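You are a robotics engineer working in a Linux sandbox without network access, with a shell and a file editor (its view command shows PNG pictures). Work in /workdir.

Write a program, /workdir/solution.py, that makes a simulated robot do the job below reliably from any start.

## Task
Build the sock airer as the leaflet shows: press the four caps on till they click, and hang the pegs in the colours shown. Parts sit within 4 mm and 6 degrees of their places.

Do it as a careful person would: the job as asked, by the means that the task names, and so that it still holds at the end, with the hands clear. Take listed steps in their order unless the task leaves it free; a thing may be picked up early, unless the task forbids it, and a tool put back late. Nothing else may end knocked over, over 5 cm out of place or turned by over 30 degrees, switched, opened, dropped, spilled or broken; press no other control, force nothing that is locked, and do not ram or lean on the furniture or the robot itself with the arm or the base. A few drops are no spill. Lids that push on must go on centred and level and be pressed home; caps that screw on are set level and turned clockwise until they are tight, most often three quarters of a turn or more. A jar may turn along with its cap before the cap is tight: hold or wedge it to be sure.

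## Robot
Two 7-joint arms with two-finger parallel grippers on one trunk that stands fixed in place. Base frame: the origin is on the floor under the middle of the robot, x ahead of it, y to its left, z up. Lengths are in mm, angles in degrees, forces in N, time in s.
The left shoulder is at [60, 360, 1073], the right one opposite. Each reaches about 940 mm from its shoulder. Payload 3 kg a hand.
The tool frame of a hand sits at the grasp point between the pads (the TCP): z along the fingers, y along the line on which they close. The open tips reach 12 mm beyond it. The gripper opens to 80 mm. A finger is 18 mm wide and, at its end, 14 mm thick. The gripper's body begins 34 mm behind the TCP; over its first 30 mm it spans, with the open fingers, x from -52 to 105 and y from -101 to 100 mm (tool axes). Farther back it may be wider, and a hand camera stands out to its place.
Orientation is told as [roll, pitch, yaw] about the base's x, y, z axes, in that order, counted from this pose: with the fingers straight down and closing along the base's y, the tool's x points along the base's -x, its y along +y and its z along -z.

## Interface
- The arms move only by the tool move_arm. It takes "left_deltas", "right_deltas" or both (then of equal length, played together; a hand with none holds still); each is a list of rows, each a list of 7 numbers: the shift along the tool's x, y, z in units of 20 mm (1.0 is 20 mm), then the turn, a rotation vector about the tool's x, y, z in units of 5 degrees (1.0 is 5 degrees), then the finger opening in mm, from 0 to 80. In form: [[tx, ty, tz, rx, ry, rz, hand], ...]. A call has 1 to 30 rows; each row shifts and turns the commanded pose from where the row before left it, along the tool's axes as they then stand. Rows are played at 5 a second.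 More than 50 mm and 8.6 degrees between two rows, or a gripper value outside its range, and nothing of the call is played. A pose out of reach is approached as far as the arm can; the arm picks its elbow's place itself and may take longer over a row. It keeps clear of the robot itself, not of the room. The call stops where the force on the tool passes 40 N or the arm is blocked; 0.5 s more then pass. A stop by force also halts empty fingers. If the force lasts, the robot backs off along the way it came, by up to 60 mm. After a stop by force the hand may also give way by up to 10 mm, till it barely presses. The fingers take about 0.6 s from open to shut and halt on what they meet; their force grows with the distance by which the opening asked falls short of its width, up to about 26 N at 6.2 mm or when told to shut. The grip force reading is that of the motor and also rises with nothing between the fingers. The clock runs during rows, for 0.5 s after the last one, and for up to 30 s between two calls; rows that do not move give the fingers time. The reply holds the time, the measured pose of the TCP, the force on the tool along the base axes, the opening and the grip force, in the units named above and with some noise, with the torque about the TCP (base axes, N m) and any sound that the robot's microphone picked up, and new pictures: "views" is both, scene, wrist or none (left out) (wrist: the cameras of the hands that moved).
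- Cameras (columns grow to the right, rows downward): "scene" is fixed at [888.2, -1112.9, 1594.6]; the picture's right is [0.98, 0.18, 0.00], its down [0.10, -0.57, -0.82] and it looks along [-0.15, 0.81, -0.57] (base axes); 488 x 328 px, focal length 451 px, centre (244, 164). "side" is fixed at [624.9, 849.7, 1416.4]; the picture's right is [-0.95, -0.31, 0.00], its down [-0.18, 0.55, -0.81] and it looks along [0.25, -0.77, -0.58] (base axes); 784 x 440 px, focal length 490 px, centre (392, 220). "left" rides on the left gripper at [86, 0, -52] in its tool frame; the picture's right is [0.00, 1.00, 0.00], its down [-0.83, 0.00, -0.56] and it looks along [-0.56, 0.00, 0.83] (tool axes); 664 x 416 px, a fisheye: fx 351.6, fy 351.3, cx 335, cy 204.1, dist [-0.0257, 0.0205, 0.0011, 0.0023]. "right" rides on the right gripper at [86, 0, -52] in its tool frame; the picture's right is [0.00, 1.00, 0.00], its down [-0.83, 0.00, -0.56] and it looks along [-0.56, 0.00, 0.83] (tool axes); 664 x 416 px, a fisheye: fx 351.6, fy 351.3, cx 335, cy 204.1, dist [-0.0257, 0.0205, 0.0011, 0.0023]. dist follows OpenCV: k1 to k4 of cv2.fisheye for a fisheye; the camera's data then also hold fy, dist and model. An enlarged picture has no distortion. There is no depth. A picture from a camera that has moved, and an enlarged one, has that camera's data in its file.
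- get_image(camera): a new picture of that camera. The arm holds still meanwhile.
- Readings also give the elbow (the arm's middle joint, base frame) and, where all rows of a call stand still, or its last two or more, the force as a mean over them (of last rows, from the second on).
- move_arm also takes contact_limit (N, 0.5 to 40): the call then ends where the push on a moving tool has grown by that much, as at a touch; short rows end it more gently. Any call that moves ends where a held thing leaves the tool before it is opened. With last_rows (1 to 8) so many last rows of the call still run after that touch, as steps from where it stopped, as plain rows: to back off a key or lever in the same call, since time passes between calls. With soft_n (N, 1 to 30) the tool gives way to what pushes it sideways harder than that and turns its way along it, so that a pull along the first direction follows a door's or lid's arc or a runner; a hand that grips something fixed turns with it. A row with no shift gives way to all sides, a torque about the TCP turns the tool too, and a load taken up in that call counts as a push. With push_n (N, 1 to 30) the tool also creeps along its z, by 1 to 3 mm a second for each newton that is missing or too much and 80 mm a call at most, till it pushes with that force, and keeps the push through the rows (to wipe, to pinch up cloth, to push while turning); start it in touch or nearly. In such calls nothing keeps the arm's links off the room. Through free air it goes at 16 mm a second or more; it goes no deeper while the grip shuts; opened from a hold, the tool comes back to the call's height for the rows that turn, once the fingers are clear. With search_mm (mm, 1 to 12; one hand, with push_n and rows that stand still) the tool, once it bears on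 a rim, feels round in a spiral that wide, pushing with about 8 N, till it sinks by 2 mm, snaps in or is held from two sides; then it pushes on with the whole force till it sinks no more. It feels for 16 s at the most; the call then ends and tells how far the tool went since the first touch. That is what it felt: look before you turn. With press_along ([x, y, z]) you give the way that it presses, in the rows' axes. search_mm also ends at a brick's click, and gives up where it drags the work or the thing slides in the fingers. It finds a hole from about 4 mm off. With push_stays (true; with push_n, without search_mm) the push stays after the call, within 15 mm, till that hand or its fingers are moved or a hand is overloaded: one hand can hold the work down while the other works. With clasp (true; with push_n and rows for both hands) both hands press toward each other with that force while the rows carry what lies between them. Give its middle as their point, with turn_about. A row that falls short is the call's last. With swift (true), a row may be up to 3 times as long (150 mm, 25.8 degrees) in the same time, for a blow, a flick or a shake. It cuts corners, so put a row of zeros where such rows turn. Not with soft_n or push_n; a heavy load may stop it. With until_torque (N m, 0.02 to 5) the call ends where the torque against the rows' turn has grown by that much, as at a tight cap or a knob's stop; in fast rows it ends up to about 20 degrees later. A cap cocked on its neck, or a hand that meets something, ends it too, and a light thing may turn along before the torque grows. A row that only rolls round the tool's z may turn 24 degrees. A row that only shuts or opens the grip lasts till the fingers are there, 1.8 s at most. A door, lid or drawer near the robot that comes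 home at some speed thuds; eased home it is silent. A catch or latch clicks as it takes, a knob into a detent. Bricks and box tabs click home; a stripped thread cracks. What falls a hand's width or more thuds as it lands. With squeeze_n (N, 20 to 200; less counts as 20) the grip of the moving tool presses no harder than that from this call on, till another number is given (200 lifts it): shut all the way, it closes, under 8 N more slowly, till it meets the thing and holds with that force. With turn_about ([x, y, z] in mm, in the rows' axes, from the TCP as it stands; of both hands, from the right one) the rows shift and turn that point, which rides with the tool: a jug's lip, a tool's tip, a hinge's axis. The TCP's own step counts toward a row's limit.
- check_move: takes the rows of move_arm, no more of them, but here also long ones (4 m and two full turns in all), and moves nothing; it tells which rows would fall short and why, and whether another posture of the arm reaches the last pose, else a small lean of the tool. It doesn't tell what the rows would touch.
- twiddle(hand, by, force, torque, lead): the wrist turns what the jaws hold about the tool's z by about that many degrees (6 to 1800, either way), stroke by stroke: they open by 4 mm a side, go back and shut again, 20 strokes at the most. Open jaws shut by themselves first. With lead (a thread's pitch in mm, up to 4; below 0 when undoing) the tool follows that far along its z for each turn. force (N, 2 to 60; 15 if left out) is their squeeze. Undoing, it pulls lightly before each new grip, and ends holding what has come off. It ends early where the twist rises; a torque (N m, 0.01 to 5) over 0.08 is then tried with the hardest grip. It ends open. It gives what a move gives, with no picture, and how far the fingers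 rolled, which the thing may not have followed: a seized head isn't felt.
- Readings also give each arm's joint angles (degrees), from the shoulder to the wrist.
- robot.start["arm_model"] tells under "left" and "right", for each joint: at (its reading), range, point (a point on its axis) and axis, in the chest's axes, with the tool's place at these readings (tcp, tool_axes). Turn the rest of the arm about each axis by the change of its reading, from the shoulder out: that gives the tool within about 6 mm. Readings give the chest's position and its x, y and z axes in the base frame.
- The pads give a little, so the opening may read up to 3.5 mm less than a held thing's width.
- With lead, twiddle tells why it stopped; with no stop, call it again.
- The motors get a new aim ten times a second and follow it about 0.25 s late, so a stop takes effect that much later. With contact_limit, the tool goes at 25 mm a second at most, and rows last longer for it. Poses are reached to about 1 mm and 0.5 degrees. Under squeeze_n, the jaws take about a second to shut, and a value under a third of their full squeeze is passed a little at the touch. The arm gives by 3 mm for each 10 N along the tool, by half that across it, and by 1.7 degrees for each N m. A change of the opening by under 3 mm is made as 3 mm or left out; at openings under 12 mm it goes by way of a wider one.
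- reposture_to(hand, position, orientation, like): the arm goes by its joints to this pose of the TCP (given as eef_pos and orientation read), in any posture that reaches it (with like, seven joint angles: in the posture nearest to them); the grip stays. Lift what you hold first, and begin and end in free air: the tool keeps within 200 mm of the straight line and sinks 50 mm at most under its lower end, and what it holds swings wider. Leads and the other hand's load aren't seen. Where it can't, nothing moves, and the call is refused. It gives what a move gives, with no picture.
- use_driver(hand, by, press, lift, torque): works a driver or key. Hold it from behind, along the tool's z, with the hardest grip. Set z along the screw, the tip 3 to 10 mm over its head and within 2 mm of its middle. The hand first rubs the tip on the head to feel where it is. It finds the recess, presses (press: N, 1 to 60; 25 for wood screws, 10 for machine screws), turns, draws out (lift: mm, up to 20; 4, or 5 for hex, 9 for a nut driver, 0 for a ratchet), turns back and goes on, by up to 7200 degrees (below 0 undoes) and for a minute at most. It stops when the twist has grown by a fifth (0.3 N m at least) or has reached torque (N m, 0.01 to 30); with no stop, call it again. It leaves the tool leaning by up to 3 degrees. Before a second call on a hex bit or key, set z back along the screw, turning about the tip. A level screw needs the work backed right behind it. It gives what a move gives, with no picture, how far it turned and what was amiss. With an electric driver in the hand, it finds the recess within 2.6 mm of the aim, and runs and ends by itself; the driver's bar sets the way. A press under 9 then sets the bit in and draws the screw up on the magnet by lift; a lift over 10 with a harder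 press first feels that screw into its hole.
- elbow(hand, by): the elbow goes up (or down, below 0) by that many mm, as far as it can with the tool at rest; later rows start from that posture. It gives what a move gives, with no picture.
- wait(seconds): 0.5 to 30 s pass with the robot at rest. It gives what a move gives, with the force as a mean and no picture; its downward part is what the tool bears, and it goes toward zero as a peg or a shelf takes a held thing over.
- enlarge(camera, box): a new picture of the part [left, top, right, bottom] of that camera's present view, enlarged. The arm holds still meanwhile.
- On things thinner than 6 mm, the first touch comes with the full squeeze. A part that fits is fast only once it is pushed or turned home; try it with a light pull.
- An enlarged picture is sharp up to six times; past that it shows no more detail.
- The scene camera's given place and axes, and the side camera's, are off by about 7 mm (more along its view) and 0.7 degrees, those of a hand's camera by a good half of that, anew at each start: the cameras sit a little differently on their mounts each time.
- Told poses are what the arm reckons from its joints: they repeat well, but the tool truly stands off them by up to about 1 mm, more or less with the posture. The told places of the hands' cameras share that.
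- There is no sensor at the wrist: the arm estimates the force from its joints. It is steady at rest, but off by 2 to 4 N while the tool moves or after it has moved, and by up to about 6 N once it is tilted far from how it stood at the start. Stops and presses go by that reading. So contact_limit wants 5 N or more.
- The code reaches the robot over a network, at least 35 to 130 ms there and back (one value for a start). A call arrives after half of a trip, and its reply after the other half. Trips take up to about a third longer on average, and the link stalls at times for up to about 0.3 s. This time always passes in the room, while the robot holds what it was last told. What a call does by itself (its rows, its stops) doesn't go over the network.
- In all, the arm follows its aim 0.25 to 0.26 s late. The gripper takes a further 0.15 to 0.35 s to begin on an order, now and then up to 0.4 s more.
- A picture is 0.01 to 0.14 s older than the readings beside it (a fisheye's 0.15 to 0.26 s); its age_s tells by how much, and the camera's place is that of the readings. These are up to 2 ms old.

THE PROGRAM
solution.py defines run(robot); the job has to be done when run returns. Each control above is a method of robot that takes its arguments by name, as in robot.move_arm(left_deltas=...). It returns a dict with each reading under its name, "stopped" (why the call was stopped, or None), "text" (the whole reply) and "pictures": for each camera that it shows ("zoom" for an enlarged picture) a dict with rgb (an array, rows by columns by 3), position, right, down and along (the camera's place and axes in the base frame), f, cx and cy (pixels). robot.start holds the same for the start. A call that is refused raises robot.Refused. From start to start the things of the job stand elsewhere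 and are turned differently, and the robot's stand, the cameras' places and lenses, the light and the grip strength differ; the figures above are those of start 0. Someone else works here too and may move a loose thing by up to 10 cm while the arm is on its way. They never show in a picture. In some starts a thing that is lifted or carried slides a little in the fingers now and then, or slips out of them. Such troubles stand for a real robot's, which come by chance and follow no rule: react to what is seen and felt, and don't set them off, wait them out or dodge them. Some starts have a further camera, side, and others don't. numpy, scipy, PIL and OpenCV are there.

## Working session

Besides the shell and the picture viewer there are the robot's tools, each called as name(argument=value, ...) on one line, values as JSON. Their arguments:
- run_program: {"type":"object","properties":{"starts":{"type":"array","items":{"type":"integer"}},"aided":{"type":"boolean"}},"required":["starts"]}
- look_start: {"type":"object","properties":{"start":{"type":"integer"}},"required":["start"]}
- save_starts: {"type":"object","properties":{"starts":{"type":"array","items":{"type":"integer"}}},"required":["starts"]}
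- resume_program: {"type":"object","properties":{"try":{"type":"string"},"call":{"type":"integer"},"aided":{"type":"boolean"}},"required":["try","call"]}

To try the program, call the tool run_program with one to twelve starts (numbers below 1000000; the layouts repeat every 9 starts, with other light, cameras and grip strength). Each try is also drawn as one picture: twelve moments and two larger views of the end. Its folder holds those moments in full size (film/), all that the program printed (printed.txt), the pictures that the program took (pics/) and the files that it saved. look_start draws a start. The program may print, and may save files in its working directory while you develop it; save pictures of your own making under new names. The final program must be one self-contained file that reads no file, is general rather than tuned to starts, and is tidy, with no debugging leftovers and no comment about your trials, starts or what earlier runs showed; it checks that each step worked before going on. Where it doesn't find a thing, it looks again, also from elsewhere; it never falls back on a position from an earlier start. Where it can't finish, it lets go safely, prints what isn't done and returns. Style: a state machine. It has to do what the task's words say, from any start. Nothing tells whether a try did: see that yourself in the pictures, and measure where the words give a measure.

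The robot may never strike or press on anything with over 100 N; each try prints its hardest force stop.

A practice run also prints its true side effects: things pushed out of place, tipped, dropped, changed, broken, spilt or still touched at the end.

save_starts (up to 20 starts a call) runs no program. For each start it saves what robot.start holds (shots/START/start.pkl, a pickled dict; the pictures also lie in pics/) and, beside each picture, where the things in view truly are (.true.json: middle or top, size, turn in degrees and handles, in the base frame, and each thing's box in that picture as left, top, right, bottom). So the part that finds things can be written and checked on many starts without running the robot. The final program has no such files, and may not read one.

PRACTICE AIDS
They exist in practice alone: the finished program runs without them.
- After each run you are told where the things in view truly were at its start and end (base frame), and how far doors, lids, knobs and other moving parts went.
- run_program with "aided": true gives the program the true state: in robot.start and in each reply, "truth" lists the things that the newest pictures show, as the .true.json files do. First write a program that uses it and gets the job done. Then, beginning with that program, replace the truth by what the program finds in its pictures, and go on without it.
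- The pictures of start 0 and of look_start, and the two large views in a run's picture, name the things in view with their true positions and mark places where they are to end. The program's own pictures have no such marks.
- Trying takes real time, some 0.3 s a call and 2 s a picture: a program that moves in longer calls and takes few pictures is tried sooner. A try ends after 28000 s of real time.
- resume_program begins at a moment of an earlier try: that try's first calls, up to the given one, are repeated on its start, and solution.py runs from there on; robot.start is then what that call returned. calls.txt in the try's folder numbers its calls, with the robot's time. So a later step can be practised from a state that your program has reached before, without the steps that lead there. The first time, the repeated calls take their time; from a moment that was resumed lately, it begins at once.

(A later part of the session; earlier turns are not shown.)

```bash
cd /workdir; cat src/h_planning.py
```

```text
# --------------------------------------------------------------------------
# Choosing grasps, ways and viewpoints
# --------------------------------------------------------------------------

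TIP_GAP = 1.8        # between the finger tips and what a part rests on
BACKED_OFF = pose_of(-45 * UP)      # the hand comes and goes along its fingers
LIFT = {"leg": 35.0, "rail": 30.0, "bar": 30.0, "cap": 30.0, "peg": 42.0}
SINK = {"leg": SOCKET_TOP - TRAY_FLOOR, "rail": LEG_LENGTH - LEG_SHOULDER, "bar": LEG_LENGTH - LEG_SHOULDER - SLAT,
        "cap": LEG_LENGTH - LEG_SHOULDER - 2 * SLAT, "peg": PEG_NECK}
HOVER = 16.0         # a part is lined up this far above the mouth of its seat
SITE = flat_pose(688, 3, TABLE, 0)        # with the base here, the arms reach every seat
AIRER_BULK = placed_boxes(SITE, [box((-90, 90), (-145, 145), (0, 225))])
JAW_SLACKS = ((12, 0), (6, 4), (3, 10))      # how much wider than a part the fingers open, and at what cost
UNFIT = -1e3


def tip_reach(lean):
    """How high the TCP must be above a surface when the fingers lean by that much."""
    return TIP * abs(np.cos(np.radians(lean))) + FINGER_HALF * abs(np.sin(np.radians(lean))) + TIP_GAP


@dataclass
class Grasp:
    pose: np.ndarray     # the tool in the part's frame
    cost: float
    width: float = None  # of the part there, if that is not its full width


def leaning(lean, camera_high=True):
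    """Tool axes that come down from the +x side, closing along y."""
    return hand_axes(0, lean) if camera_high else hand_axes(180, -lean)


def slat_grasps(leans, offsets):
    return [Grasp(pose_of((offset, 0, tip_reach(lean) - SLAT / 2), hand_axes(0, lean)),
                  0.008 * lean ** 2 + 0.1 * abs(offset) + 2.0 * (lean < 0))
            for lean, offset in itertools.product(leans, offsets)]


def side_grasps(radius, leans, heights):
    """Grasps across a leg or shank; the lean counts from its axis."""
    return [Grasp(pose_of((tip_reach(90 - lean) - radius, 0, height), leaning(lean, camera_high)),
                  0.04 * abs(height - 85) + 0.03 * abs(lean - 65) + camera_high + 5.0 * (abs(height - 85) > 30))
            for lean, height, camera_high in itertools.product(leans, heights, (False, True))]


def knob_grasps(bottom, top):
    """Grasps on a cap or a peg's head, which may stand, lie or be upside down."""
    grasps = []
    for lean, camera_high in itertools.product((0, 10, 20, 30, 40, 50, 60, 90, 120, 135, 180), (True, False)):
        out = tip_reach(90 - lean) - 10 if 45 <= lean <= 135 else 0
        height = bottom + tip_reach(lean) if lean < 90 else top - tip_reach(lean) if lean > 90 else (bottom + top) / 2
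        steep = min(lean, 180 - lean)
        if camera_high or steep:
            grasps.append(Grasp(pose_of((out, 0, height), leaning(lean, camera_high)),
                                0.002 * steep ** 2 + 2.0 * (not camera_high)))
    return grasps


NEAR_MIDDLE = slat_grasps((-30, -15, 0, 10, 20, 30, 40), (-25, 0, 25))
GRASPS = {
    "leg": (side_grasps(8, (50, 55, 65, 75, 90, 100, 110, 120), (60, 75, 85, 100))
            + side_grasps(8, (70, 90, 110), (12, 35, 130, 162))),
    "rail": NEAR_MIDDLE + slat_grasps((-15, 0, 20), (-55, 55)),
    "bar": NEAR_MIDDLE + slat_grasps((-15, 0, 20), (-120, -100, -60, 60, 100, 120)),
    "cap": knob_grasps(1.2, CAP_HEIGHT), "peg": knob_grasps(PEG_NECK, PEG_LENGTH)}

# More grasps for parts in awkward places; they only serve to lay a part down elsewhere.
SPARE_GRASPS = {
    "leg": side_grasps(8, (37, 45, 130, 140), (35, 60, 85, 110, 135, 160)),
    "rail": slat_grasps((-45, 50), (-50, -25, 0, 25, 50)), "bar": slat_grasps((-45, 50), (-90, -45, 0, 45, 90)),
    "cap": [Grasp(pose_of(CAP_HEIGHT / 2 * UP, turn(X, 90)) @ grasp.pose, grasp.cost + 2)
            for grasp in side_grasps(10, (40, 60, 90, 120, 140), (0,))],
    "peg": [Grasp(grasp.pose, grasp.cost, 11.8) for grasp in side_grasps(6, (38, 50, 70, 90, 110, 130, 142), (20, 38, 54))]}
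SKEWS = (0, 25, -25, 50, -50)       # jaws that shut askew turn a lying part into line


def is_lying(kind, pose):
    return kind in ("rail", "bar") or abs(pose[2, 2]) < 0.7


def twists(kind, pose):
    """The turns of a part about itself that change nothing, and leave a way in for the grasps."""
    up = pose[2, :3]
    if kind in ("rail", "bar"):
        return np.array([pose_of(axes=turn(X, heading((up[2], -up[1]))) @ turn(UP, angle)) for angle in (0, 180)])
    angles = (heading(up),) if is_lying(kind, pose) else range(0, 360, 90 if kind == "leg" else 15)
    return np.array([pose_of(axes=turn(UP, angle)) for angle in angles])


def spread(tools, points):
    return points @ tools[..., :3, :3].swapaxes(-1, -2) + tools[..., None, :3, 3]


def ball_room(centres, radii, obstacles):
    """The least gap between any of the balls and the obstacles or the table."""
    return (np.minimum(obstacles.distance(centres), centres[..., 2] - TABLE) - radii).min(-1)


def hand_balls(opening, held=None):
    """The hand and what it holds, with some air round the palm."""
    items = [finger_balls(opening), PALM_BALLS + (0, 0, 0, 3)]
    return np.vstack(items if held is None else items + [balls(held, 0)])


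def hand_room(tools, opening, obstacles, held=None):
    bulk = hand_balls(opening, held)
    return ball_room(spread(tools, bulk[:, :3]), bulk[:, 3], obstacles)


def arm_room(arm, joints, obstacles):
    return ball_room(arm.kinematics.arm_balls(joints), arm.kinematics.link_balls[:, 3] + 5, obstacles)


def rate(arm, tools, opening, obstacles, rise, roomy=0.0):
    """Marks for working at these tool poses (UNFIT where the arm cannot), and the postures there.

    The hand has to get there from above, both straight down and along its fingers.
    """
    tools = np.asarray(tools)
    marks, postures = np.full(len(tools), UNFIT), np.zeros((len(tools), 7))
    wrists = spread(tools, np.array([[0, 0, -210.0]]))[:, 0]
    keep = np.flatnonzero((np.linalg.norm(wrists - arm.kinematics.shoulder, axis=1) < 790) & (tools[:, 2, 2] < 0.05))
    keep = keep[hand_room(tools[keep], opening, obstacles) > roomy - 0.5]
    back, room = tools @ BACKED_OFF, np.full(len(tools), np.inf)
    stages = [raised(tools, 6), (raised(tools, 6) + back) / 2, back]
    for stage in stages + [raised(poses, by) for by in (30, 65, 100, 135, 170) for poses in (tools, back)]:
        room[keep] = np.minimum(room[keep], hand_room(stage[keep], opening, obstacles))
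        keep = keep[room[keep] > 0.3]
    if len(keep):
        joints, margins = arm.kinematics.solve(tools[keep])
        for stage in (raised(tools, rise), back):
            margins = np.minimum(margins, arm.kinematics.solve(stage[keep], joints, 12)[1])
        elbow_room = arm_room(arm, joints, obstacles)       # the arm may settle in a posture a little unlike this
        room = np.minimum(room[keep], elbow_room)
        quality = (4 * np.sqrt(np.clip(margins, 0, 16)) + 6 * np.sqrt(np.clip(room, 0, 7))
                   - 0.2 * np.clip(35 - elbow_room, 0, 35))
        marks[keep], postures[keep] = np.where((margins > 0) & (room > 0.3), quality, UNFIT), joints
    return marks, postures


def seconds_between(a, b):
    """Roughly how long the arm needs between postures, in seconds."""
    return (np.abs(a - b) / (40, 40, 60, 40, 70, 50, 45)).max(-1)


@dataclass
class Holds:
    """The ways of one arm to hold a part at one pose, by grasp and twist."""
    grasps: list
    twists: np.ndarray
    marks: np.ndarray
    postures: np.ndarray
    openings: np.ndarray
    span: float          # the least opening at which the fingers pass the part

    def best(self):
        return self.marks.max(1)

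    @property
    def costs(self):
        return np.array([grasp.cost for grasp in self.grasps])


def holds_at(arm, kind, pose, grasps, obstacles, rise, skew=0):
    grips = np.array([grasp.pose for grasp in grasps])[:, None]
    tools = pose @ twists(kind, pose) @ grips
    tools[..., :3, :3] = turn(UP, skew) @ tools[..., :3, :3]
    in_line, size = tools @ inverse(grips), tools.shape[:2]
    width = (SHAPES[kind].width + 2 * FINGER_HALF * abs(np.sin(np.radians(skew)))) / np.cos(np.radians(skew))
    marks, postures, openings = np.full(size, UNFIT), np.zeros((*size, 7)), np.zeros(size)
    for slack, cost in JAW_SLACKS:
        if marks.max() < 27:
            tried, tried_postures = rate(arm, tools.reshape(-1, 4, 4), width + slack, obstacles, rise)
            better = tried.reshape(size) - cost > marks
            marks[better], postures[better] = tried[better.ravel()] - cost, tried_postures[better.ravel()]
            openings[better] = width + slack
    if skew:
        marks[obstacles.distance(spread(in_line, SHAPES[kind].core)).min(-1) < 4] = UNFIT
    return Holds(grasps, inverse(pose) @ in_line, marks, postures, openings, width)


@dataclass
class Transfer:
    """A part's way from where it lies to its seat (with a job) or to a spot on the table."""
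    mark: float
    arm: Arm
    part: Part
    grasp: Grasp
    first_twist: np.ndarray
    last_twist: np.ndarray
    first_opening: float
    last_opening: float
    span: float
    job: Job = None
    spot: np.ndarray = None
    origin: np.ndarray = None
    way_out: list = None     # from the pick to free air, if the part lies in a tight place

    @property
    def pick(self):
        return self.part.pose @ self.first_twist @ self.grasp.pose


def best_transfer(arm, part, first, last, costs):
    """The best grasp that suits both ends, or None."""
    marks = first.marks[:, :, None] + last.marks[:, None, :] - np.asarray(costs)[:, None, None]
    marks -= seconds_between(first.postures[:, :, None], last.postures[:, None, :])
    marks -= 0.5 * seconds_between(first.postures, arm.joints)[:, :, None]
    g, a, b = np.unravel_index(np.argmax(marks), marks.shape)
    if marks[g, a, b] < UNFIT / 2:
        return None
    return Transfer(marks[g, a, b], arm, part, first.grasps[g], first.twists[g, a], last.twists[g, b],
                    first.openings[g, a], last.openings[g, b], first.span)


def suits_seat(kind, grasp):
    """A slat has to be held near its middle, and a leg so that the camera sees its socket."""
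    if kind == "leg":
        return 0 < place(inverse(grasp.pose), -25 * UP)[0] < 80 and 55 < grasp.pose[2, 3] < 105
    return abs(grasp.pose[0, 3]) < 30


def seat_costs(kind, grasps):
    return [grasp.cost if suits_seat(kind, grasp) else 1e4 for grasp in grasps]


def top(transfers):
    return max(filter(None, transfers), key=lambda transfer: transfer.mark, default=None)


class Planner:
    def __init__(self, scene, arms):
        self.scene, self.arms = scene, arms

    def picks(self, arm, part, grasps, skew=0, more=()):
        obstacles = Boxes(self.scene.boxes(part) + list(more))
        return holds_at(arm, part.kind, part.pose, grasps, obstacles, LIFT[part.kind], skew)

    def seats(self, arm, job, *without):
        obstacles = Boxes(self.scene.boxes(*without))
        return holds_at(arm, job.kind, self.scene.goal(job), GRASPS[job.kind], obstacles, SINK[job.kind] + HOVER)

    def direct(self, job, parts):
        """The best way to bring one of these parts straight to the job's seat."""
        grasps, found = GRASPS[job.kind], []
        for arm in self.arms:
            last = self.seats(arm, job)
            if last.best().max() > UNFIT:
                found += [best_transfer(arm, part, self.picks(arm, part, grasps), last, seat_costs(job.kind, grasps))
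                          for part in parts]
        transfer = top(found)
        if transfer:
            transfer.job = job
        return transfer

    def roomiest_opening(self, transfer):
        """The opening that keeps the fingers farthest from both the part and its neighbours."""
        obstacles, rooms = Boxes(self.scene.boxes(transfer.part)), {}
        for slack in (3, 6, 9, 12):
            fingers = finger_balls(transfer.span + slack)
            room = (obstacles.distance(place(transfer.pick, fingers[:, :3])) - fingers[:, 3]).min()
            rooms[transfer.span + slack] = min(slack / 2, room)
        opening = max(rooms, key=rooms.get)
        if rooms[opening] < -0.5:
            raise Trouble(f"there is no room for the fingers beside the {transfer.part.kind}")
        return opening

    def lift_for(self, part):
        """How far the part has to be lifted to come clear of what it lies on or in; 0 if it lies under something."""
        if not part.askew:
            return LIFT[part.kind]
        obstacles, rises = Boxes(self.scene.boxes(part)), np.arange(0, 260, 6)
        rooms = np.array([obstacles.distance(part.skin + rise * UP).min() for rise in rises])
        if part.kind != "peg" and rooms.min() < min(rooms[0], 0) - 3:
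            return 0
        return rises[np.argmax((rooms > 10) & (rises >= LIFT[part.kind]))] or LIFT[part.kind]

    def spots(self, part, resting, obstacles, near):
        """Free places on the table for a part, the roomy and near ones first."""
        yaws = (0,) if part.kind in ("cap", "peg") and abs(resting[2, 2]) > 0.9 else range(0, 360, 30)
        yaws = [yaw for yaw in yaws if yaw < 180 or part.kind not in ("rail", "bar")]
        places = grid(np.arange(630, 880, 35), np.arange(-595, 600, 35), yaws)
        poses = np.array([flat_pose(x, y, TABLE, yaw) @ resting for x, y, yaw in places])
        skins = spread(poses, part.shape.skin[:: 1 + len(part.shape.skin) // 40])
        room = np.minimum(self.scene.ground[cells_of(skins)].min(1), obstacles.distance(skins).min(1))
        costs = np.linalg.norm(places[:, :2] - near[:2], axis=1) / 80 - np.minimum(room, 45) / 6
        costs += np.maximum(places[:, 0] - 780, 0) / 30
        order = [k for k in np.argsort(costs) if room[k] > 14]
        return poses[order], costs[order]

    def onward(self, job):
        """For each arm, the marks of the grasps at the job's seat once the base is at its site."""
        with self.scene.airer_at(SITE):
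            return {arm: self.seats(arm, job, *self.scene.loose).best() - seat_costs(job.kind, GRASPS[job.kind])
                    for arm in self.arms}

    def relay(self, job, parts, keep_out=()):
        """The best way to lay one of these parts down where it can be taken on to the job's seat."""
        kind = job.kind
        onward = self.onward(job)
        attempts = [(GRASPS[kind], 0)] + [(GRASPS[kind] + SPARE_GRASPS[kind], skew) for skew in SKEWS]
        for grasps, skew in attempts:
            firsts = [(arm, part, self.picks(arm, part, grasps, skew))
                      for arm in self.arms for part in parts if not skew or is_lying(kind, part.pose)]
            firsts.sort(key=lambda item: -(item[2].best() - item[2].costs).max())
            for (arm, part, first), resting in itertools.product(firsts[:3], LAID_DOWN[kind]):
                obstacles = Boxes(self.scene.boxes(part) + list(keep_out))
                transfer = self.by_way_of(arm, part, first, resting, obstacles, onward)
                if transfer:
                    return transfer
        return None

    def best_at_spots(self, arm, kind, spots, grasps, marks, obstacles):
        """For each spot, the best total of the arm's better grasps, which come with these marks."""
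        turns = twists(kind, spots[0])
        turns, grips = turns[:: 1 + len(turns) // 8, None], np.array([grasp.pose for grasp in grasps])
        opening = SHAPES[kind].width + 12
        possible = hand_room(spots[0] @ turns @ grips, opening, Boxes([])).max(0) > 0
        chosen = [g for g in np.argsort(-marks) if marks[g] > UNFIT / 2 and possible[g]][:8]
        if not chosen:
            return np.full(len(spots), UNFIT)
        tools = spots[:, None, None] @ turns @ grips[chosen]
        there, _ = rate(arm, tools.reshape(-1, 4, 4), opening, obstacles, LIFT[kind])
        return (there.reshape(tools.shape[:3]) + marks[chosen]).max((1, 2))

    def by_way_of(self, arm, part, first, resting, obstacles, onward):
        kind, marks = part.kind, first.best() - first.costs
        if marks.max() < UNFIT / 2:
            return None
        spots, spot_costs = self.spots(part, resting, obstacles, part.centre)
        totals = np.full(len(spots), UNFIT)
        perfect = marks.max() + max(later.max() for later in onward.values()) + 60
        for start in range(0, min(len(spots), 600), 50):
            batch = slice(start, start + 50)
            totals[batch] = self.best_at_spots(arm, kind, spots[batch], first.grasps, marks, obstacles)
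            if totals[batch].max() > UNFIT / 2:
                totals[batch] += np.max([self.best_at_spots(other, kind, spots[batch], GRASPS[kind], later, obstacles)
                                         for other, later in onward.items()], axis=0)
            if totals.max() > perfect - 2 - start / 25:
                break
        if not len(spots) or totals.max() < UNFIT / 2:
            return None
        spot = spots[np.argmax(totals - spot_costs)]
        last = holds_at(arm, kind, spot, first.grasps, obstacles, LIFT[kind])
        transfer = best_transfer(arm, part, first, last, first.costs)
        if transfer:
            transfer.spot = spot
        return transfer

    def viewpoint(self, point, distance, arms, hiding, yaws=range(0, 360, 30)):
        """An arm and a pose from which its camera sees the point from about that far."""
        obstacles, choices = Boxes(self.scene.boxes()), []
        angles = grid(yaws, (-15, 0, 15, 30), (1, 1.3, 1.7))
        for arm in arms:
            aims = [arm.mount[:3, 3] + share * distance * unit(arm.mount[:3, 2] + 0.1 * X) for share in angles[:, 2]]
            tools = np.array([pose_of(point, hand_axes(yaw, lean)) @ pose_of(-aim)
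                              for (yaw, lean, _), aim in zip(angles, aims)])
            marks, postures = rate(arm, tools, arm.opening, obstacles, 0, roomy=12)
            marks -= seconds_between(postures, arm.joints) + 12 * angles[:, 2] + 4 * arm.parked
            for k in np.argsort(-marks)[:12]:
                hidden = Boxes(hiding).hide(place(tools[k], arm.mount[:3, 3]), point + ring(10, 0, count=6)).mean()
                choices.append((marks[k] - 40 * hidden, arm, tools[k]))
        mark, arm, tool = max(choices, key=lambda choice: choice[0])
        if mark < UNFIT / 2:
            raise Trouble("there is no place to look from")
        return arm, tool

    def route(self, arm, target):
        """A clear way for the hand, with what it holds, to the target."""
        kinematics, obstacles = arm.kinematics, Boxes(self.scene.boxes(arm.load))
        held = place(arm.hold, arm.load.shape.skin) if arm.load else None
        (posture, _), end_margins = kinematics.solve([target, arm.pose], [kinematics.first_guess(target[None])[0], arm.joints])
        count = int(np.clip(seconds_between(arm.joints, posture) * 8, 6, 40))
        shares = np.linspace(0, 1, count)
        postures = arm.joints + shares[:, None] * (posture - arm.joints)
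        curve = kinematics.links(postures)[-1] @ kinematics.tool
        curve = np.array([between(arm.pose @ inverse(curve[0]) @ pose, target @ inverse(curve[-1]) @ pose, share)
                          for pose, share in zip(curve, shares)])

        def room(poses):
            return hand_room(np.array(poses), arm.opening, obstacles, held)

        def free_rises(pose):
            rises = np.arange(0, 250, 10)
            rooms = room([raised(pose, rise) for rise in rises])
            free = np.minimum.accumulate(rooms) > min(rooms[0] - 0.5, 3)
            return [rise for rise, ok in zip(rises, free) if ok and rise in (0, 30, 60, 100, 160, 240)]

        end_rooms = room([arm.pose, target])
        ways = grid(free_rises(arm.pose), free_rises(target), (0, 40, 90, 160), (0, 70, 150))
        for wanted in (28, 14):
            for first, last, hump, draw_in in sorted(ways, key=lambda way: way @ (1, 1, 0.8, 2.5)):
                way, bulge = curve.copy(), 4 * shares * (1 - shares)
                way[:, 2, 3] += first + (last - first) * shares + hump * bulge
                way[:, 0, 3] -= draw_in * bulge
                from_ends = np.linalg.norm(way[:, None, :3, 3] - [arm.pose[:3, 3], target[:3, 3]], axis=2)
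                if np.any(room(way) < np.minimum(wanted, (end_rooms - 1 + 0.2 * from_ends).min(1))):
                    continue
                joints, margins = kinematics.solve(way, postures, 10)
                if margins.min() > min(end_margins[1], 0) - 3 and arm_room(arm, joints[1:], obstacles).min() > 0:
                    return [*way, target]
        raise Trouble(f"there is no clear way for the {arm.name} arm")

    def laying_aside(self, parts, keep_out=()):
        """The way to lay the first of these parts that can be lifted on a free spot, or None."""
        transfers = (self.relay(self.scene.job_for(part), [part], [*keep_out, *AIRER_BULK])
                     for part in parts if self.lift_for(part))
        return next(filter(None, transfers), None)

    def caps_shut_in(self):
        """The caps that the built airer would leave no room to grasp."""
        return [part for part in self.scene.loose if part.kind == "cap"
                and max(self.picks(arm, part, GRASPS["cap"], more=AIRER_BULK).marks.max() for arm in self.arms) < 24]
```

```bash
cd /workdir/dev; cat lg.sh; cat dbg.py; cat mk.py; ./lg.sh 028_8 200 | tail -150
```

```text
#!/bin/bash
# lg.sh run_start [width] : compact log
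f=$(ls -d /workdir/runs/${1/_/_start}* | head -1)/log.txt
sed -e "s/  */ /g; s/\[ /[/g" $f | grep -v -E "^(REACH|GRASP|LAY_DOWN|RELEASE|VERIFY|INSERT|CHOOSE)| PRINT Fitted" | cut -c1-${2:-200}
# ---- development logging
import pickle, time, sys, base64
np.set_printoptions(precision=1, suppress=True, linewidth=200)
LOG = open('log.txt', 'w')
_print = print
def log(*a):
    _print(*a, file=LOG, flush=True)
def print(*a):
    log('  PRINT', *a)
    if not str(a[0]).startswith(('Fitted', 'Pegs')): _print(*a)
class Spy:
    def __init__(s, robot): s.r = robot; s.n = 0; s.t = 0; s.Refused = robot.Refused; s.start = robot.start; s.truth = []; s.state = ''; s.best = s.troubles = 0; s.told = set()
    def __getattr__(s, name):
        f = getattr(s.r, name)
        def call(**k):
            s.n += 1
            r = f(**k); s.t = r.get('time', s.t)
            if r.get('truth') and r.get('pictures'):
                s.truth = r['truth']
                with open('truth.pkl', 'ab') as out: pickle.dump((s.n, s.t, s.truth), out)
                B = getattr(s, 'B', None) if 'B' in s.__dict__ else None
                if B and B.scene.jobs and B.scene.base and s.state != 'look_round':
                    for t in s.truth:
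                        P = [p for p in B.scene.airer + B.scene.loose if p.kind in t['name'].split()[-1] and (p.kind != 'peg' or p.colour in t['name'])]
                        if P:
                            p = min(P, key=lambda p: np.linalg.norm(p.centre - t['centre'])); key = tuple(np.round(np.array(t['centre']) / 8))
                            if np.linalg.norm(p.centre - t['centre']) > (2.5 if any(a.load is p for a in B.arms) else 7) and key not in s.told:
                                s.told.add(key); log('   !! #%d' % s.n, t['name'], 'is at', t['centre'], 'model', p.centre, 'HELD' if any(a.load is p for a in B.arms) else '')
            if name == 'move_arm':
                h = 'left' if 'left_deltas' in k else 'right'
                extra = [l for l in r['text'].split('\n') if not l.startswith(('left_', 'right_', 'time', 'chest', 'left j', 'right j', 'stops so', 'truth'))]
                o = k.get('contact_limit', '')
                if o or r['stopped'] or r.get('heard') or r[h + '_grip_width'] < 1:
                    log('   #%d t=%.0f' % (s.n, s.t), h[0], o, r[h + '_eef_pos'], 'F', r[h + '_ft_force'], 'w', r[h + '_grip_width'], 'STOP' if 'as much as was asked' in str(r['stopped']) else 'STOPPED ' + r['stopped'][:150] if r['stopped'] else '', 'HEARD ' + r['heard'] if r.get('heard') else '')
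            return r
        return call
_fit = fit_shape
def shape_name(shape):
    return next((k for k, v in SHAPES.items() if v is shape), 'peg_above' if shape is PEG_ABOVE_BLOCK else 'other')
def pack(v):
    d = dict(v.__dict__); d['rgb'] = cv2.imencode('.png', v.rgb.astype(np.uint8))[1]; return d
def fit_shape(sights, colour, pose, slack, reach=5.0, frame=np.eye(3), pivot=None, blockers=()):
    f = _fit(sights, colour, pose, slack, reach, frame, pivot, blockers)
    SPY.best = max(SPY.best, f.support) if SPY.state == 'align' and frame[0, 0] != 1 else 0
    if SPY.state not in ('take_stock', 'look_round') and colour:
        v, shape = sights[0]; c = shape.centre if pivot is None else place(inverse(pose), pivot); kind = shape_name(shape)
        at = place(f.pose, shape.centre if kind != 'peg_above' else SHAPES['peg'].centre)
        T = [t for t in SPY.truth if kind[:3] in t['name'].split()[-1]]
        e = min((at - t['centre'] for t in T), key=np.linalg.norm, default=None)
        if not hasattr(v, 'number'):
            v.number = SPY.n; pickle.dump(pack(v), open('v%04d.pkl' % SPY.n, 'wb'))
        with open('fits.pkl', 'ab') as out:
            pickle.dump(dict(n=v.number, state=SPY.state, kind=kind, colour=colour, pose=pose, slack=slack, reach=reach, frame=frame, pivot=pivot, blockers=list(blockers), fit=(f.pose, f.support, f.seen)), out)
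        if not (SPY.state == 'align' and frame[0, 0] != 1): log('   fit #%d %s %.2f/%d e%.1f' % (v.number, kind, f.support, f.seen, f.ends), 'moved', place(f.pose, c) - place(pose, c), Rotation.from_matrix(f.pose[:3, :3] @ pose[:3, :3].T).as_rotvec(degrees=True), '' if e is None or np.linalg.norm(e) > 30 else 'err %s' % e)
    return f
_find_load = Arm.find_load
def find_load(a, view, blockers):
    h = a.hold; n = SPY.fits = 0; t = time.process_time()
    _find_load(a, view, blockers)
    d = a.hold @ inverse(h); at = a.load.centre
    T = [t for t in SPY.truth if a.load.kind[:3] in t['name'].split()[-1]]
    e = min((at - t['centre'] for t in T), key=np.linalg.norm, default=None)
    log('   load #%d %s best %.2f' % (SPY.n, a.load.kind, SPY.best), 'slid', d[:3, 3], Rotation.from_matrix(d[:3, :3]).as_rotvec(degrees=True), '' if e is None or np.linalg.norm(e) > 30 else 'err %s' % e, 'cpu %.1f' % (time.process_time() - t))
    SPY.best = 0
Arm.find_load = find_load
def dump_state(B):
    keep = B.robot, B.views; B.robot = None; B.views = []
    for a in B.arms: a.robot = None
    def plain(o, memo):
        if id(o) in memo: return memo[id(o)]
        if isinstance(o, State): return {'__s': o.name}
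        if isinstance(o, (list, tuple)): return type(o)(plain(x, memo) for x in o)
        if type(o).__name__ in ('Builder', 'Arm', 'Kinematics', 'Scene', 'Part', 'Job', 'Transfer', 'Planner', 'Grasp', 'Haul', 'Hauler'):
            d = memo[id(o)] = {'__c': type(o).__name__}
            for k, v in o.__dict__.items(): d[k] = plain(v, memo)
            return d
        return o
    pickle.dump(plain(B, {}), open('s%04d.pkl' % SPY.n, 'wb'))
    B.robot, B.views = keep
    for a in B.arms: a.robot = B.robot
def load_state(data):
    def build(o, memo):
        if id(o) in memo: return memo[id(o)]
        if isinstance(o, (list, tuple)): return type(o)(build(x, memo) for x in o)
        if isinstance(o, dict) and '__s' in o: return State[o['__s']]
        if isinstance(o, dict) and '__c' in o:
            x = memo[id(o)] = object.__new__(globals()[o['__c']])
            for k, v in o.items():
                if k != '__c': x.__dict__[k] = build(v, memo)
            return x
        return o
    return build(data, {})
class Halt(BaseException): pass
def traced(name):
    f = getattr(Builder, name)
    def g(B):
        SPY.state = name; SPY.B = B; t = time.process_time()
        if name in ('choose', 'recover', 'align', 'reach', 'retrieve'): dump_state(B)
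        if name == 'choose' and sum(j.done for j in B.scene.jobs) >= STOP_AFTER: raise Halt
        if name == 'take_stock': pickle.dump([pack(v) for v in B.views], open('round%04d.pkl' % SPY.n, 'wb')); dump_state(B)
        log('%s #%d t=%.0f' % (name.upper(), SPY.n, SPY.t))
        try: r = f(B)
        except Trouble as e:
            log('  TROUBLE', e)
            SPY.troubles += 1
            if SPY.troubles >= STOP_SETBACKS: print('halt', name, e); raise Halt
            _print('#%d' % SPY.n, end=' ')
            raise
        if name == 'take_stock': log('  STOCK', dict(Counter(p.kind for p in B.scene.loose)), 'base', B.scene.base.pose[:2, 3], round(heading(B.scene.base.pose[:3, 0])), 'cpu %.0f' % (time.process_time() - t))
        if r.name == 'MOVE_BASE': log('  HAUL', B.haul.arm.name, B.scene.base.pose[:2, 3], round(heading(B.scene.base.pose[:3, 0])), '->', B.haul.site[:2, 3], round(heading(B.haul.site[:3, 0])), 'cpu %.0f' % (time.process_time() - t))
        if r.name == 'FISH': log('  WAY', len(B.transfer.way_out), B.transfer.way_out[0][:3, 3], B.transfer.way_out[-1][:3, 3])
        if name in ('choose', 'retrieve', 'bring_home') and B.transfer and r.name in ('REACH', 'SIGHT_SEAT', 'FISH'):
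            T = B.transfer; e = (B.scene.goal(T.job) if T.job else T.spot) @ T.last_twist @ T.grasp.pose
            d = lambda p: '(%d,%d) y%d l%d' % (*p[:2, 3], heading(-p[:3, 0]), np.degrees(np.arcsin(p[2, 0])))
            log('  PLAN %s %s %s -> %s %s m%d o%d/%d cpu %.0fs' % (T.arm.name, T.part.kind, d(T.pick), T.job.name if T.job else 'SPOT', d(e), T.mark, T.first_opening, T.last_opening, time.process_time() - t))
        return r
    setattr(Builder, name, g)
for _s in State:
    if _s is not State.DONE: traced(_s.name.lower())
STOP_AFTER, STOP_SETBACKS, RESUME = 99, 99, None
def FIXUP(B):
    B.scene.__dict__.setdefault("clue", None); B.transfer = None; B.detours = 0
    for a in B.arms: a.__dict__.setdefault('span', 0); a.__dict__.setdefault('popped', False)
    B.hauler = Hauler(B.scene, B.arms); B.__dict__.setdefault('stray', None)
    for j in B.scene.jobs: j.__dict__.setdefault('clicked', j.done)

def run(robot):
    global SPY
    SPY = Spy(robot)
    try:
        if RESUME:
            B = load_state(pickle.loads(base64.b64decode(RESUME[1]))); B.robot = SPY; SPY.n = RESUME[0]
            for a in B.arms: a.robot = SPY
            B.setbacks = 0
            FIXUP(B)
            B.run(State[RESUME[2]])
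        else:
            Builder(SPY).run()
    except Halt:
        print('halted at', SPY.n)
    except Exception:
        import traceback; log(traceback.format_exc()); _print('CRASH', traceback.format_exc()[-250:])
    import resource
    log('END t=%.0f calls %d cpu %.0f rss %d' % (SPY.t, SPY.n, time.process_time(), resource.getrusage(resource.RUSAGE_SELF).ru_maxrss / 1024))

# ---- drop injection
DROPS = None     # kind -> chance per carry
SKIP = ()        # kinds that are left where they fall
import zlib
_travel = Builder.travel
def travel(B, arm, target, opening=None):
    if DROPS and arm.load and SPY.state in ('align', 'lay_down') and apart(arm.pose, target)[0] > 60:
        if 'rng' not in SPY.__dict__: SPY.rng = np.random.default_rng(zlib.crc32(np.array(SPY.start['left_eef_pos']).tobytes()) + SEED); SPY.dropped = Counter()
        job = B.transfer.job
        if job and not SPY.dropped[job.name] and SPY.rng.random() < DROPS.get(arm.load.kind, 0):
            SPY.dropped[job.name] += 1
            for o in B.arms:
                if o is not arm: B.park(o)
            poses = [arm.pose] + paced([arm.pose] + B.planner.route(arm, target), ROW_SHIFT)
            k = int(len(poses) * SPY.rng.uniform(*DROP_SPAN)); rows = []
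            for i, (a, b) in enumerate(zip(poses, poses[1:])):
                c = inverse(a) @ b
                rows.append([*c[:3, 3] / 20, *Rotation.from_matrix(c[:3, :3]).as_rotvec(degrees=True) / 5, 0 if i < k - 1 else arm.span + 14])
            rows = (rows + [[0] * 6 + [arm.span + 14]] * 3)[:k + 3]
            log('  DROP', job.name, 'row', k, 'of', len(poses), poses[min(k, len(poses) - 1)][:3, 3]); _print('drop', job.name, end='; ')
            load = arm.load; arm.load = None; arm.play(rows); arm.grip(0); arm.load = load; SPY.lost = job
            SPY.troubles -= 1
            arm.check_load()
    return _travel(B, arm, target, opening)
Builder.travel = travel
SEED, DROP_SPAN = 0, (0.1, 1.0)
_take_stock = Builder.take_stock
def take_stock(B):
    r = _take_stock(B)
    for p in B.scene.loose:
        if p.askew or p.kind in ('cap', 'peg') and not p.upright: log('  FALLEN', p.kind, p.colour, p.centre, 'axis', np.round(100 * p.pose[:3, p.shape.axis]), 'askew' * p.askew)
    job = SPY.__dict__.get('lost')
    if job and job.kind in SKIP:
        if B.searches < 2 and r is not State.CHOOSE or B.searches == 0 and len(B.views) == 4:
            B.searches = 1
            if len(B.views) == 4: return State.LOOK_CLOSER
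        B.scene.jobs.remove(job); SPY.lost = None; B.stale, B.searches, B.setbacks = False, 0, 0
        B.scene.loose = [p for p in B.scene.loose if p.upright and not p.askew]
        return State.CHOOSE
    return r
Builder.take_stock = take_stock
"""mk.py STOP_AFTER STOP_SETBACKS [run call STATE]"""
import sys,ld,base64,glob
s=ld.source()+'\n\n'+open('/workdir/dev/dbg.py').read()
s+='\nSTOP_AFTER, STOP_SETBACKS = %s, %s\n'%tuple(sys.argv[1:3])
if len(sys.argv)>3:
    f=glob.glob('/workdir/runs/%s/s%04d.pkl'%(sys.argv[3].replace('_','_start'),int(sys.argv[4])))[0]
    s+='RESUME = (%s, %r, %r)\n'%(sys.argv[4],base64.b64encode(open(f,'rb').read()),sys.argv[5])
import os
s+=os.environ.get('X','')+'\n'
open('/workdir/solution.py','w').write(s)
 STOCK {'peg': 2} base [770.2 56.2] -88 cpu 8
 FALLEN peg yellow [775.2 -6. 755.1] axis [93. -36. 7.] askew
LOOK_CLOSER #593 t=1043
TAKE_STOCK #599 t=1062
 STOCK {'peg': 2} base [770.4 55.3] -88 cpu 10
 FALLEN peg yellow [776.1 -6.3 754.6] axis [93. -35. 6.] askew
RETRIEVE #599 t=1062
MAKE_ROOM #599 t=1062
RETRIEVE #599 t=1062
 PLAN right peg (742,-23) y47 l-50 -> SPOT (644,-281) y-120 l36 m53 o32/32 cpu 3s
 fit #602 peg 0.93/94 e0.9 moved [1. 1.4 -0.8] [0.1 -0.3 -0.5] 
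 #607 t=1096 r 8.0 [743.0, -23.2, 958.9] F [-1.5, -1.0, -1.3] w 22.8 
 #612 t=1104 r [706.8, -181.1, 982.7] F [0.7, 0.2, -1.0] w 0.0 STOPPED stopped in row 15 (right hand): the held thing left the tool; the commanded pose is now the measured one HEARD thud
 TROUBLE the peg has slipped from the right hand
 PRINT Setback in LAY_DOWN: the peg has slipped from the right hand
RECOVER #612 t=1104
LOOK_ROUND #614 t=1106
TAKE_STOCK #623 t=1121
 STOCK {'peg': 3} base [770. 56.2] -88 cpu 9
 FALLEN peg blue [694.2 -81.4 748.2] axis [50. -86. 6.] 
 FALLEN peg yellow [775.5 -6. 755.1] axis [93. -36. 7.] askew
LOOK_CLOSER #623 t=1121
TAKE_STOCK #629 t=1142
 STOCK {'peg': 3} base [770.2 54.8] -88 cpu 14
 FALLEN peg blue [693.2 -80.6 748.2] axis [49. -87. 6.] 
 FALLEN peg yellow [775.9 -6.4 755.2] axis [94. -35. 6.] askew
RETRIEVE #629 t=1142
 WAY 27 [742.9 -9.2 764.6] [755.5 -91.3 830.9]
 PLAN right peg (742,-9) y-68 l48 -> SPOT (673,-230) y-120 l48 m30 o80/32 cpu 6s
FISH #629 t=1142
 #632 t=1176 r 10 [743.1, -9.4, 764.4] F [0.3, -1.6, -0.7] w 80.1 
 #633 t=1177 r [744.0, -7.0, 773.0] F [-4.0, 1.1, 13.0] w 0.0 
 #635 t=1180 r 10 [742.8, -10.3, 760.8] F [0.0, 0.9, 2.1] w 79.7 STOP 
 #636 t=1186 r 20 [755.9, -93.0, 829.8] F [0.5, 2.2, -2.1] w 79.7 
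 TROUBLE the fingers missed the peg
 PRINT Setback in FISH: the fingers missed the peg
RECOVER #636 t=1186
LOOK_ROUND #636 t=1186
TAKE_STOCK #645 t=1200
 STOCK {'peg': 3} base [770.5 56.1] -88 cpu 7
 FALLEN peg blue [694.2 -81.6 748.2] axis [50. -86. 6.] 
 FALLEN peg yellow [764.6 -12.4 754.4] axis [93. -36. 6.] askew
LOOK_CLOSER #645 t=1200
TAKE_STOCK #653 t=1228
 STOCK {'peg': 3} base [770.1 56.5] -88 cpu 13
 FALLEN peg blue [693.4 -80.7 748.2] axis [50. -86. 6.] 
 FALLEN peg yellow [765.3 -13. 754.9] axis [93. -36. 5.] askew
RETRIEVE #653 t=1228
 WAY 25 [742.5 -5.6 764.8] [708.3 -82.8 819.8]
 PLAN right peg (742,-5) y-67 l52 -> SPOT (677,-223) y-120 l52 m29 o44/32 cpu 5s
FISH #653 t=1228
 #656 t=1260 r 10 [742.9, -6.3, 764.8] F [0.7, 0.6, -2.1] w 43.7 
 #657 t=1262 r [743.7, -3.7, 772.4] F [-4.3, 1.2, 9.0] w 0.0 
 #659 t=1264 r 10 [742.9, -6.3, 762.6] F [0.2, 0.6, -0.3] w 43.9 STOP 
 #660 t=1270 r 20 [708.5, -82.8, 820.5] F [1.0, -0.2, -2.8] w 43.9 
 TROUBLE the fingers missed the peg
 PRINT Setback in FISH: the fingers missed the peg
RECOVER #660 t=1270
LOOK_ROUND #660 t=1270
TAKE_STOCK #669 t=1284
 STOCK {'peg': 3} base [770.5 55.9] -88 cpu 8
 FALLEN peg blue [694.1 -81.6 748.2] axis [50. -86. 6.] 
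 FALLEN peg yellow [765.2 -10.8 754.6] axis [91. -41. 6.] askew
LOOK_CLOSER #669 t=1284
TAKE_STOCK #677 t=1311
 STOCK {'peg': 3} base [770.2 56.6] -88 cpu 12
 FALLEN peg blue [693.3 -80.4 748.2] axis [50. -86. 6.] 
 FALLEN peg yellow [765.8 -10.6 754.4] axis [91. -41. 6.] askew
RETRIEVE #677 t=1311
 PLAN right peg (698,-90) y-59 l36 -> SPOT (659,-254) y-120 l36 m45 o32/32 cpu 1s
 fit #680 peg 0.93/123 e0.7 moved [0.3 -0.2 0. ] [-0. -0. 0.1] 
 #685 t=1339 r 8.0 [699.9, -90.0, 759.6] F [0.3, -1.2, -0.7] w 32.3 
 #692 t=1349 r 8.0 [659.4, -255.7, 759.3] F [-1.2, -0.5, -0.5] w 10.7 
LOOK_ROUND #694 t=1352
TAKE_STOCK #703 t=1367
 STOCK {'peg': 3} base [770.2 55.6] -88 cpu 12
 FALLEN peg blue [665. -246.4 748.2] axis [-50. -86. 6.] 
 FALLEN peg yellow [765.2 -10.9 754.8] axis [91. -41. 5.] askew
LOOK_CLOSER #703 t=1367
TAKE_STOCK #711 t=1398
 STOCK {'peg': 3} base [770.3 56.7] -88 cpu 16
 FALLEN peg blue [664.9 -246.1 748.2] axis [-51. -86. 6.] 
 FALLEN peg yellow [765.1 -10.6 755. ] axis [91. -41. 6.] askew
BRING_HOME #711 t=1398
 HAUL left [770.3 56.7] -88 -> [690.4 134.4] 0 cpu 0
MOVE_BASE #711 t=1398
 #714 t=1420 l 8.0 [768.3, 129.6, 941.2] F [0.4, 1.5, -0.2] w 80.1 
LOOK_ROUND #716 t=1429
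TAKE_STOCK #726 t=1446
 STOCK {'peg': 3} base [689.6 132.9] -1 cpu 10
 FALLEN peg blue [665. -246.3 748.2] axis [-51. -86. 6.] 
 FALLEN peg yellow [749.8 124.8 754.1] axis [42. 90. 9.] askew
LOOK_CLOSER #726 t=1446
TAKE_STOCK #732 t=1466
 STOCK {'peg': 3} base [689.6 133.5] -1 cpu 11
 FALLEN peg blue [665. -246.3 748.2] axis [-51. -86. 6.] 
 FALLEN peg yellow [749.9 124.8 753.8] axis [43. 90. 6.] askew
BRING_HOME #732 t=1466
 HAUL left [689.6 133.5] -1 -> [688. 3.] -1 cpu 0
MOVE_BASE #732 t=1466
 #735 t=1484 l 8.0 [692.6, 261.4, 934.5] F [0.7, 0.3, -0.7] w 44.0 
LOOK_ROUND #739 t=1492
TAKE_STOCK #749 t=1510
 STOCK {'peg': 3} base [687.9 6.7] -1 cpu 10
 FALLEN peg blue [664.8 -246.4 748.2] axis [-51. -86. 6.] 
 FALLEN peg yellow [746.8 0.9 753.1] axis [38. 92. 9.] askew
LOOK_CLOSER #749 t=1510
TAKE_STOCK #757 t=1537
 STOCK {'peg': 3} base [689.3 9. ] -1 cpu 12
 FALLEN peg blue [664.9 -246.4 748.2] axis [-51. -86. 6.] 
 FALLEN peg yellow [746.6 0.8 753.7] axis [39. 92. 7.] askew
 PLAN right peg (643,-281) y59 l-26 -> blue peg 3 of the far bar (755,-16) y179 l59 m53 o32/32 cpu 0s
 fit #760 peg 0.90/52 e0.9 moved [1.3 2.2 -0. ] [0. -0. 0.2] 
 #765 t=1563 r 8.0 [644.8, -278.5, 757.4] F [0.6, 0.0, -0.6] w 32.3 
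ALIGN #770 t=1567
 #771 t=1569 r [702.3, -211.2, 1031.3] F [-0.5, -0.7, -1.8] w 0.0 STOPPED stopped in row 8 (right hand): the held thing left the tool; the commanded pose is now the measured one HEARD thud
 TROUBLE the peg has slipped from the right hand
 PRINT Setback in ALIGN: the peg has slipped from the right hand
RECOVER #771 t=1569
LOOK_ROUND #773 t=1572
TAKE_STOCK #782 t=1587
 STOCK {'peg': 3} base [692.2 6.3] -1 cpu 11
 FALLEN peg blue [751. -268.3 748.2] axis [5. 100. 6.] 
 FALLEN peg yellow [747.1 0.9 752.6] axis [38. 92. 11.] askew
LOOK_CLOSER #782 t=1587
TAKE_STOCK #789 t=1612
 STOCK {'peg': 3} base [689.4 8.9] -1 cpu 11
 FALLEN peg blue [750.8 -267.5 748.2] axis [6. 100. 6.] 
 FALLEN peg yellow [746.2 1.1 755.2] axis [41. 91. 4.] askew
RETRIEVE #789 t=1612
MAKE_ROOM #789 t=1612
 TROUBLE no hand can fetch the blue peg
 PRINT Setback in MAKE_ROOM: no hand can fetch the blue peg
RECOVER #789 t=1612
LOOK_ROUND #789 t=1612
TAKE_STOCK #798 t=1647
 STOCK {'peg': 3} base [688.4 6.3] -1 cpu 11
 FALLEN peg blue [751. -268.4 748.2] axis [5. 100. 6.] 
 FALLEN peg yellow [746.6 0.7 753.3] axis [38. 92. 10.] askew
LOOK_CLOSER #798 t=1647
TAKE_STOCK #806 t=1675
 STOCK {'peg': 3} base [689.4 9.1] -1 cpu 11
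 FALLEN peg blue [750.8 -267.7 748.2] axis [4. 100. 6.] 
 FALLEN peg yellow [746.5 0.6 753.8] axis [39. 92. 9.] askew
RETRIEVE #806 t=1675
MAKE_ROOM #806 t=1675
 TROUBLE no hand can fetch the blue peg
 PRINT halt make_room no hand can fetch the blue peg
 PRINT halted at 806
END t=1675 calls 806 cpu 329 rss 352
```

```bash
cd /workdir/runs; ls; ls 028_start8* | head -30; sed -n 600,614p 028_start8/calls.txt | cut -c1-300; sed -n 758,773p 028_start8/calls.txt | cut -c1-300; grep -h -c "left the tool" 025_start*/log.txt 018_start*/log.txt
```

```text
002_start0
003_start0
004_start0
005_start0
006_start0
007_start0
009_start1
009_start2
009_start3
010_start0
011_start0
012_start0
013_start0
014_start0
015_start0
016_start0
017_start1
017_start2
017_start3
017_start4
017_start5
017_start6
017_start7
017_start8
018_start1
018_start18
018_start2
018_start23
018_start3
018_start4
018_start6
018_start7
018_start8
019_start4
020_start1
021_start1
022_start1
023_start0
023_start4
023_start7
024_start4
025_start100
025_start101
025_start102
025_start103
025_start104
025_start105
025_start106
025_start107
025_start108
026_start103
027_start103
028_start8
calls.txt
film
film.png
fits.pkl
log.txt
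pics
printed.txt
round0547.pkl
round0555.pkl
round0572.pkl
round0578.pkl
round0593.pkl
round0599.pkl
round0623.pkl
round0629.pkl
round0645.pkl
round0653.pkl
round0669.pkl
round0677.pkl
round0703.pkl
round0711.pkl
round0726.pkl
round0732.pkl
round0749.pkl
round0757.pkl
round0782.pkl
round0789.pkl
round0798.pkl
round0806.pkl
s0536.pkl
600 1084.9 s move_arm
601 1090.2 s move_arm
602 1090.2 s get_image
603 1092.4 s move_arm
604 1093.2 s move_arm
605 1093.9 s move_arm
606 1094.7 s move_arm
607 1096.2 s move_arm
608 1097.0 s move_arm
609 1097.7 s move_arm
610 1098.7 s move_arm
611 1100.4 s move_arm
612 1103.7 s move_arm
613 1104.9 s move_arm
614 1106.2 s move_arm
758 1552.6 s move_arm
759 1557.3 s move_arm
760 1557.4 s get_image
761 1558.8 s move_arm
762 1559.5 s move_arm
763 1560.3 s move_arm
764 1561.0 s move_arm
765 1562.6 s move_arm
766 1563.3 s move_arm
767 1564.1 s move_arm
768 1564.8 s move_arm
769 1566.0 s move_arm
770 1567.1 s move_arm
771 1569.3 s move_arm
772 1570.3 s move_arm
773 1571.6 s move_arm
0
1
4
0
0
0
1
2
0
0
0
1
0
0
0
0
1
2
```

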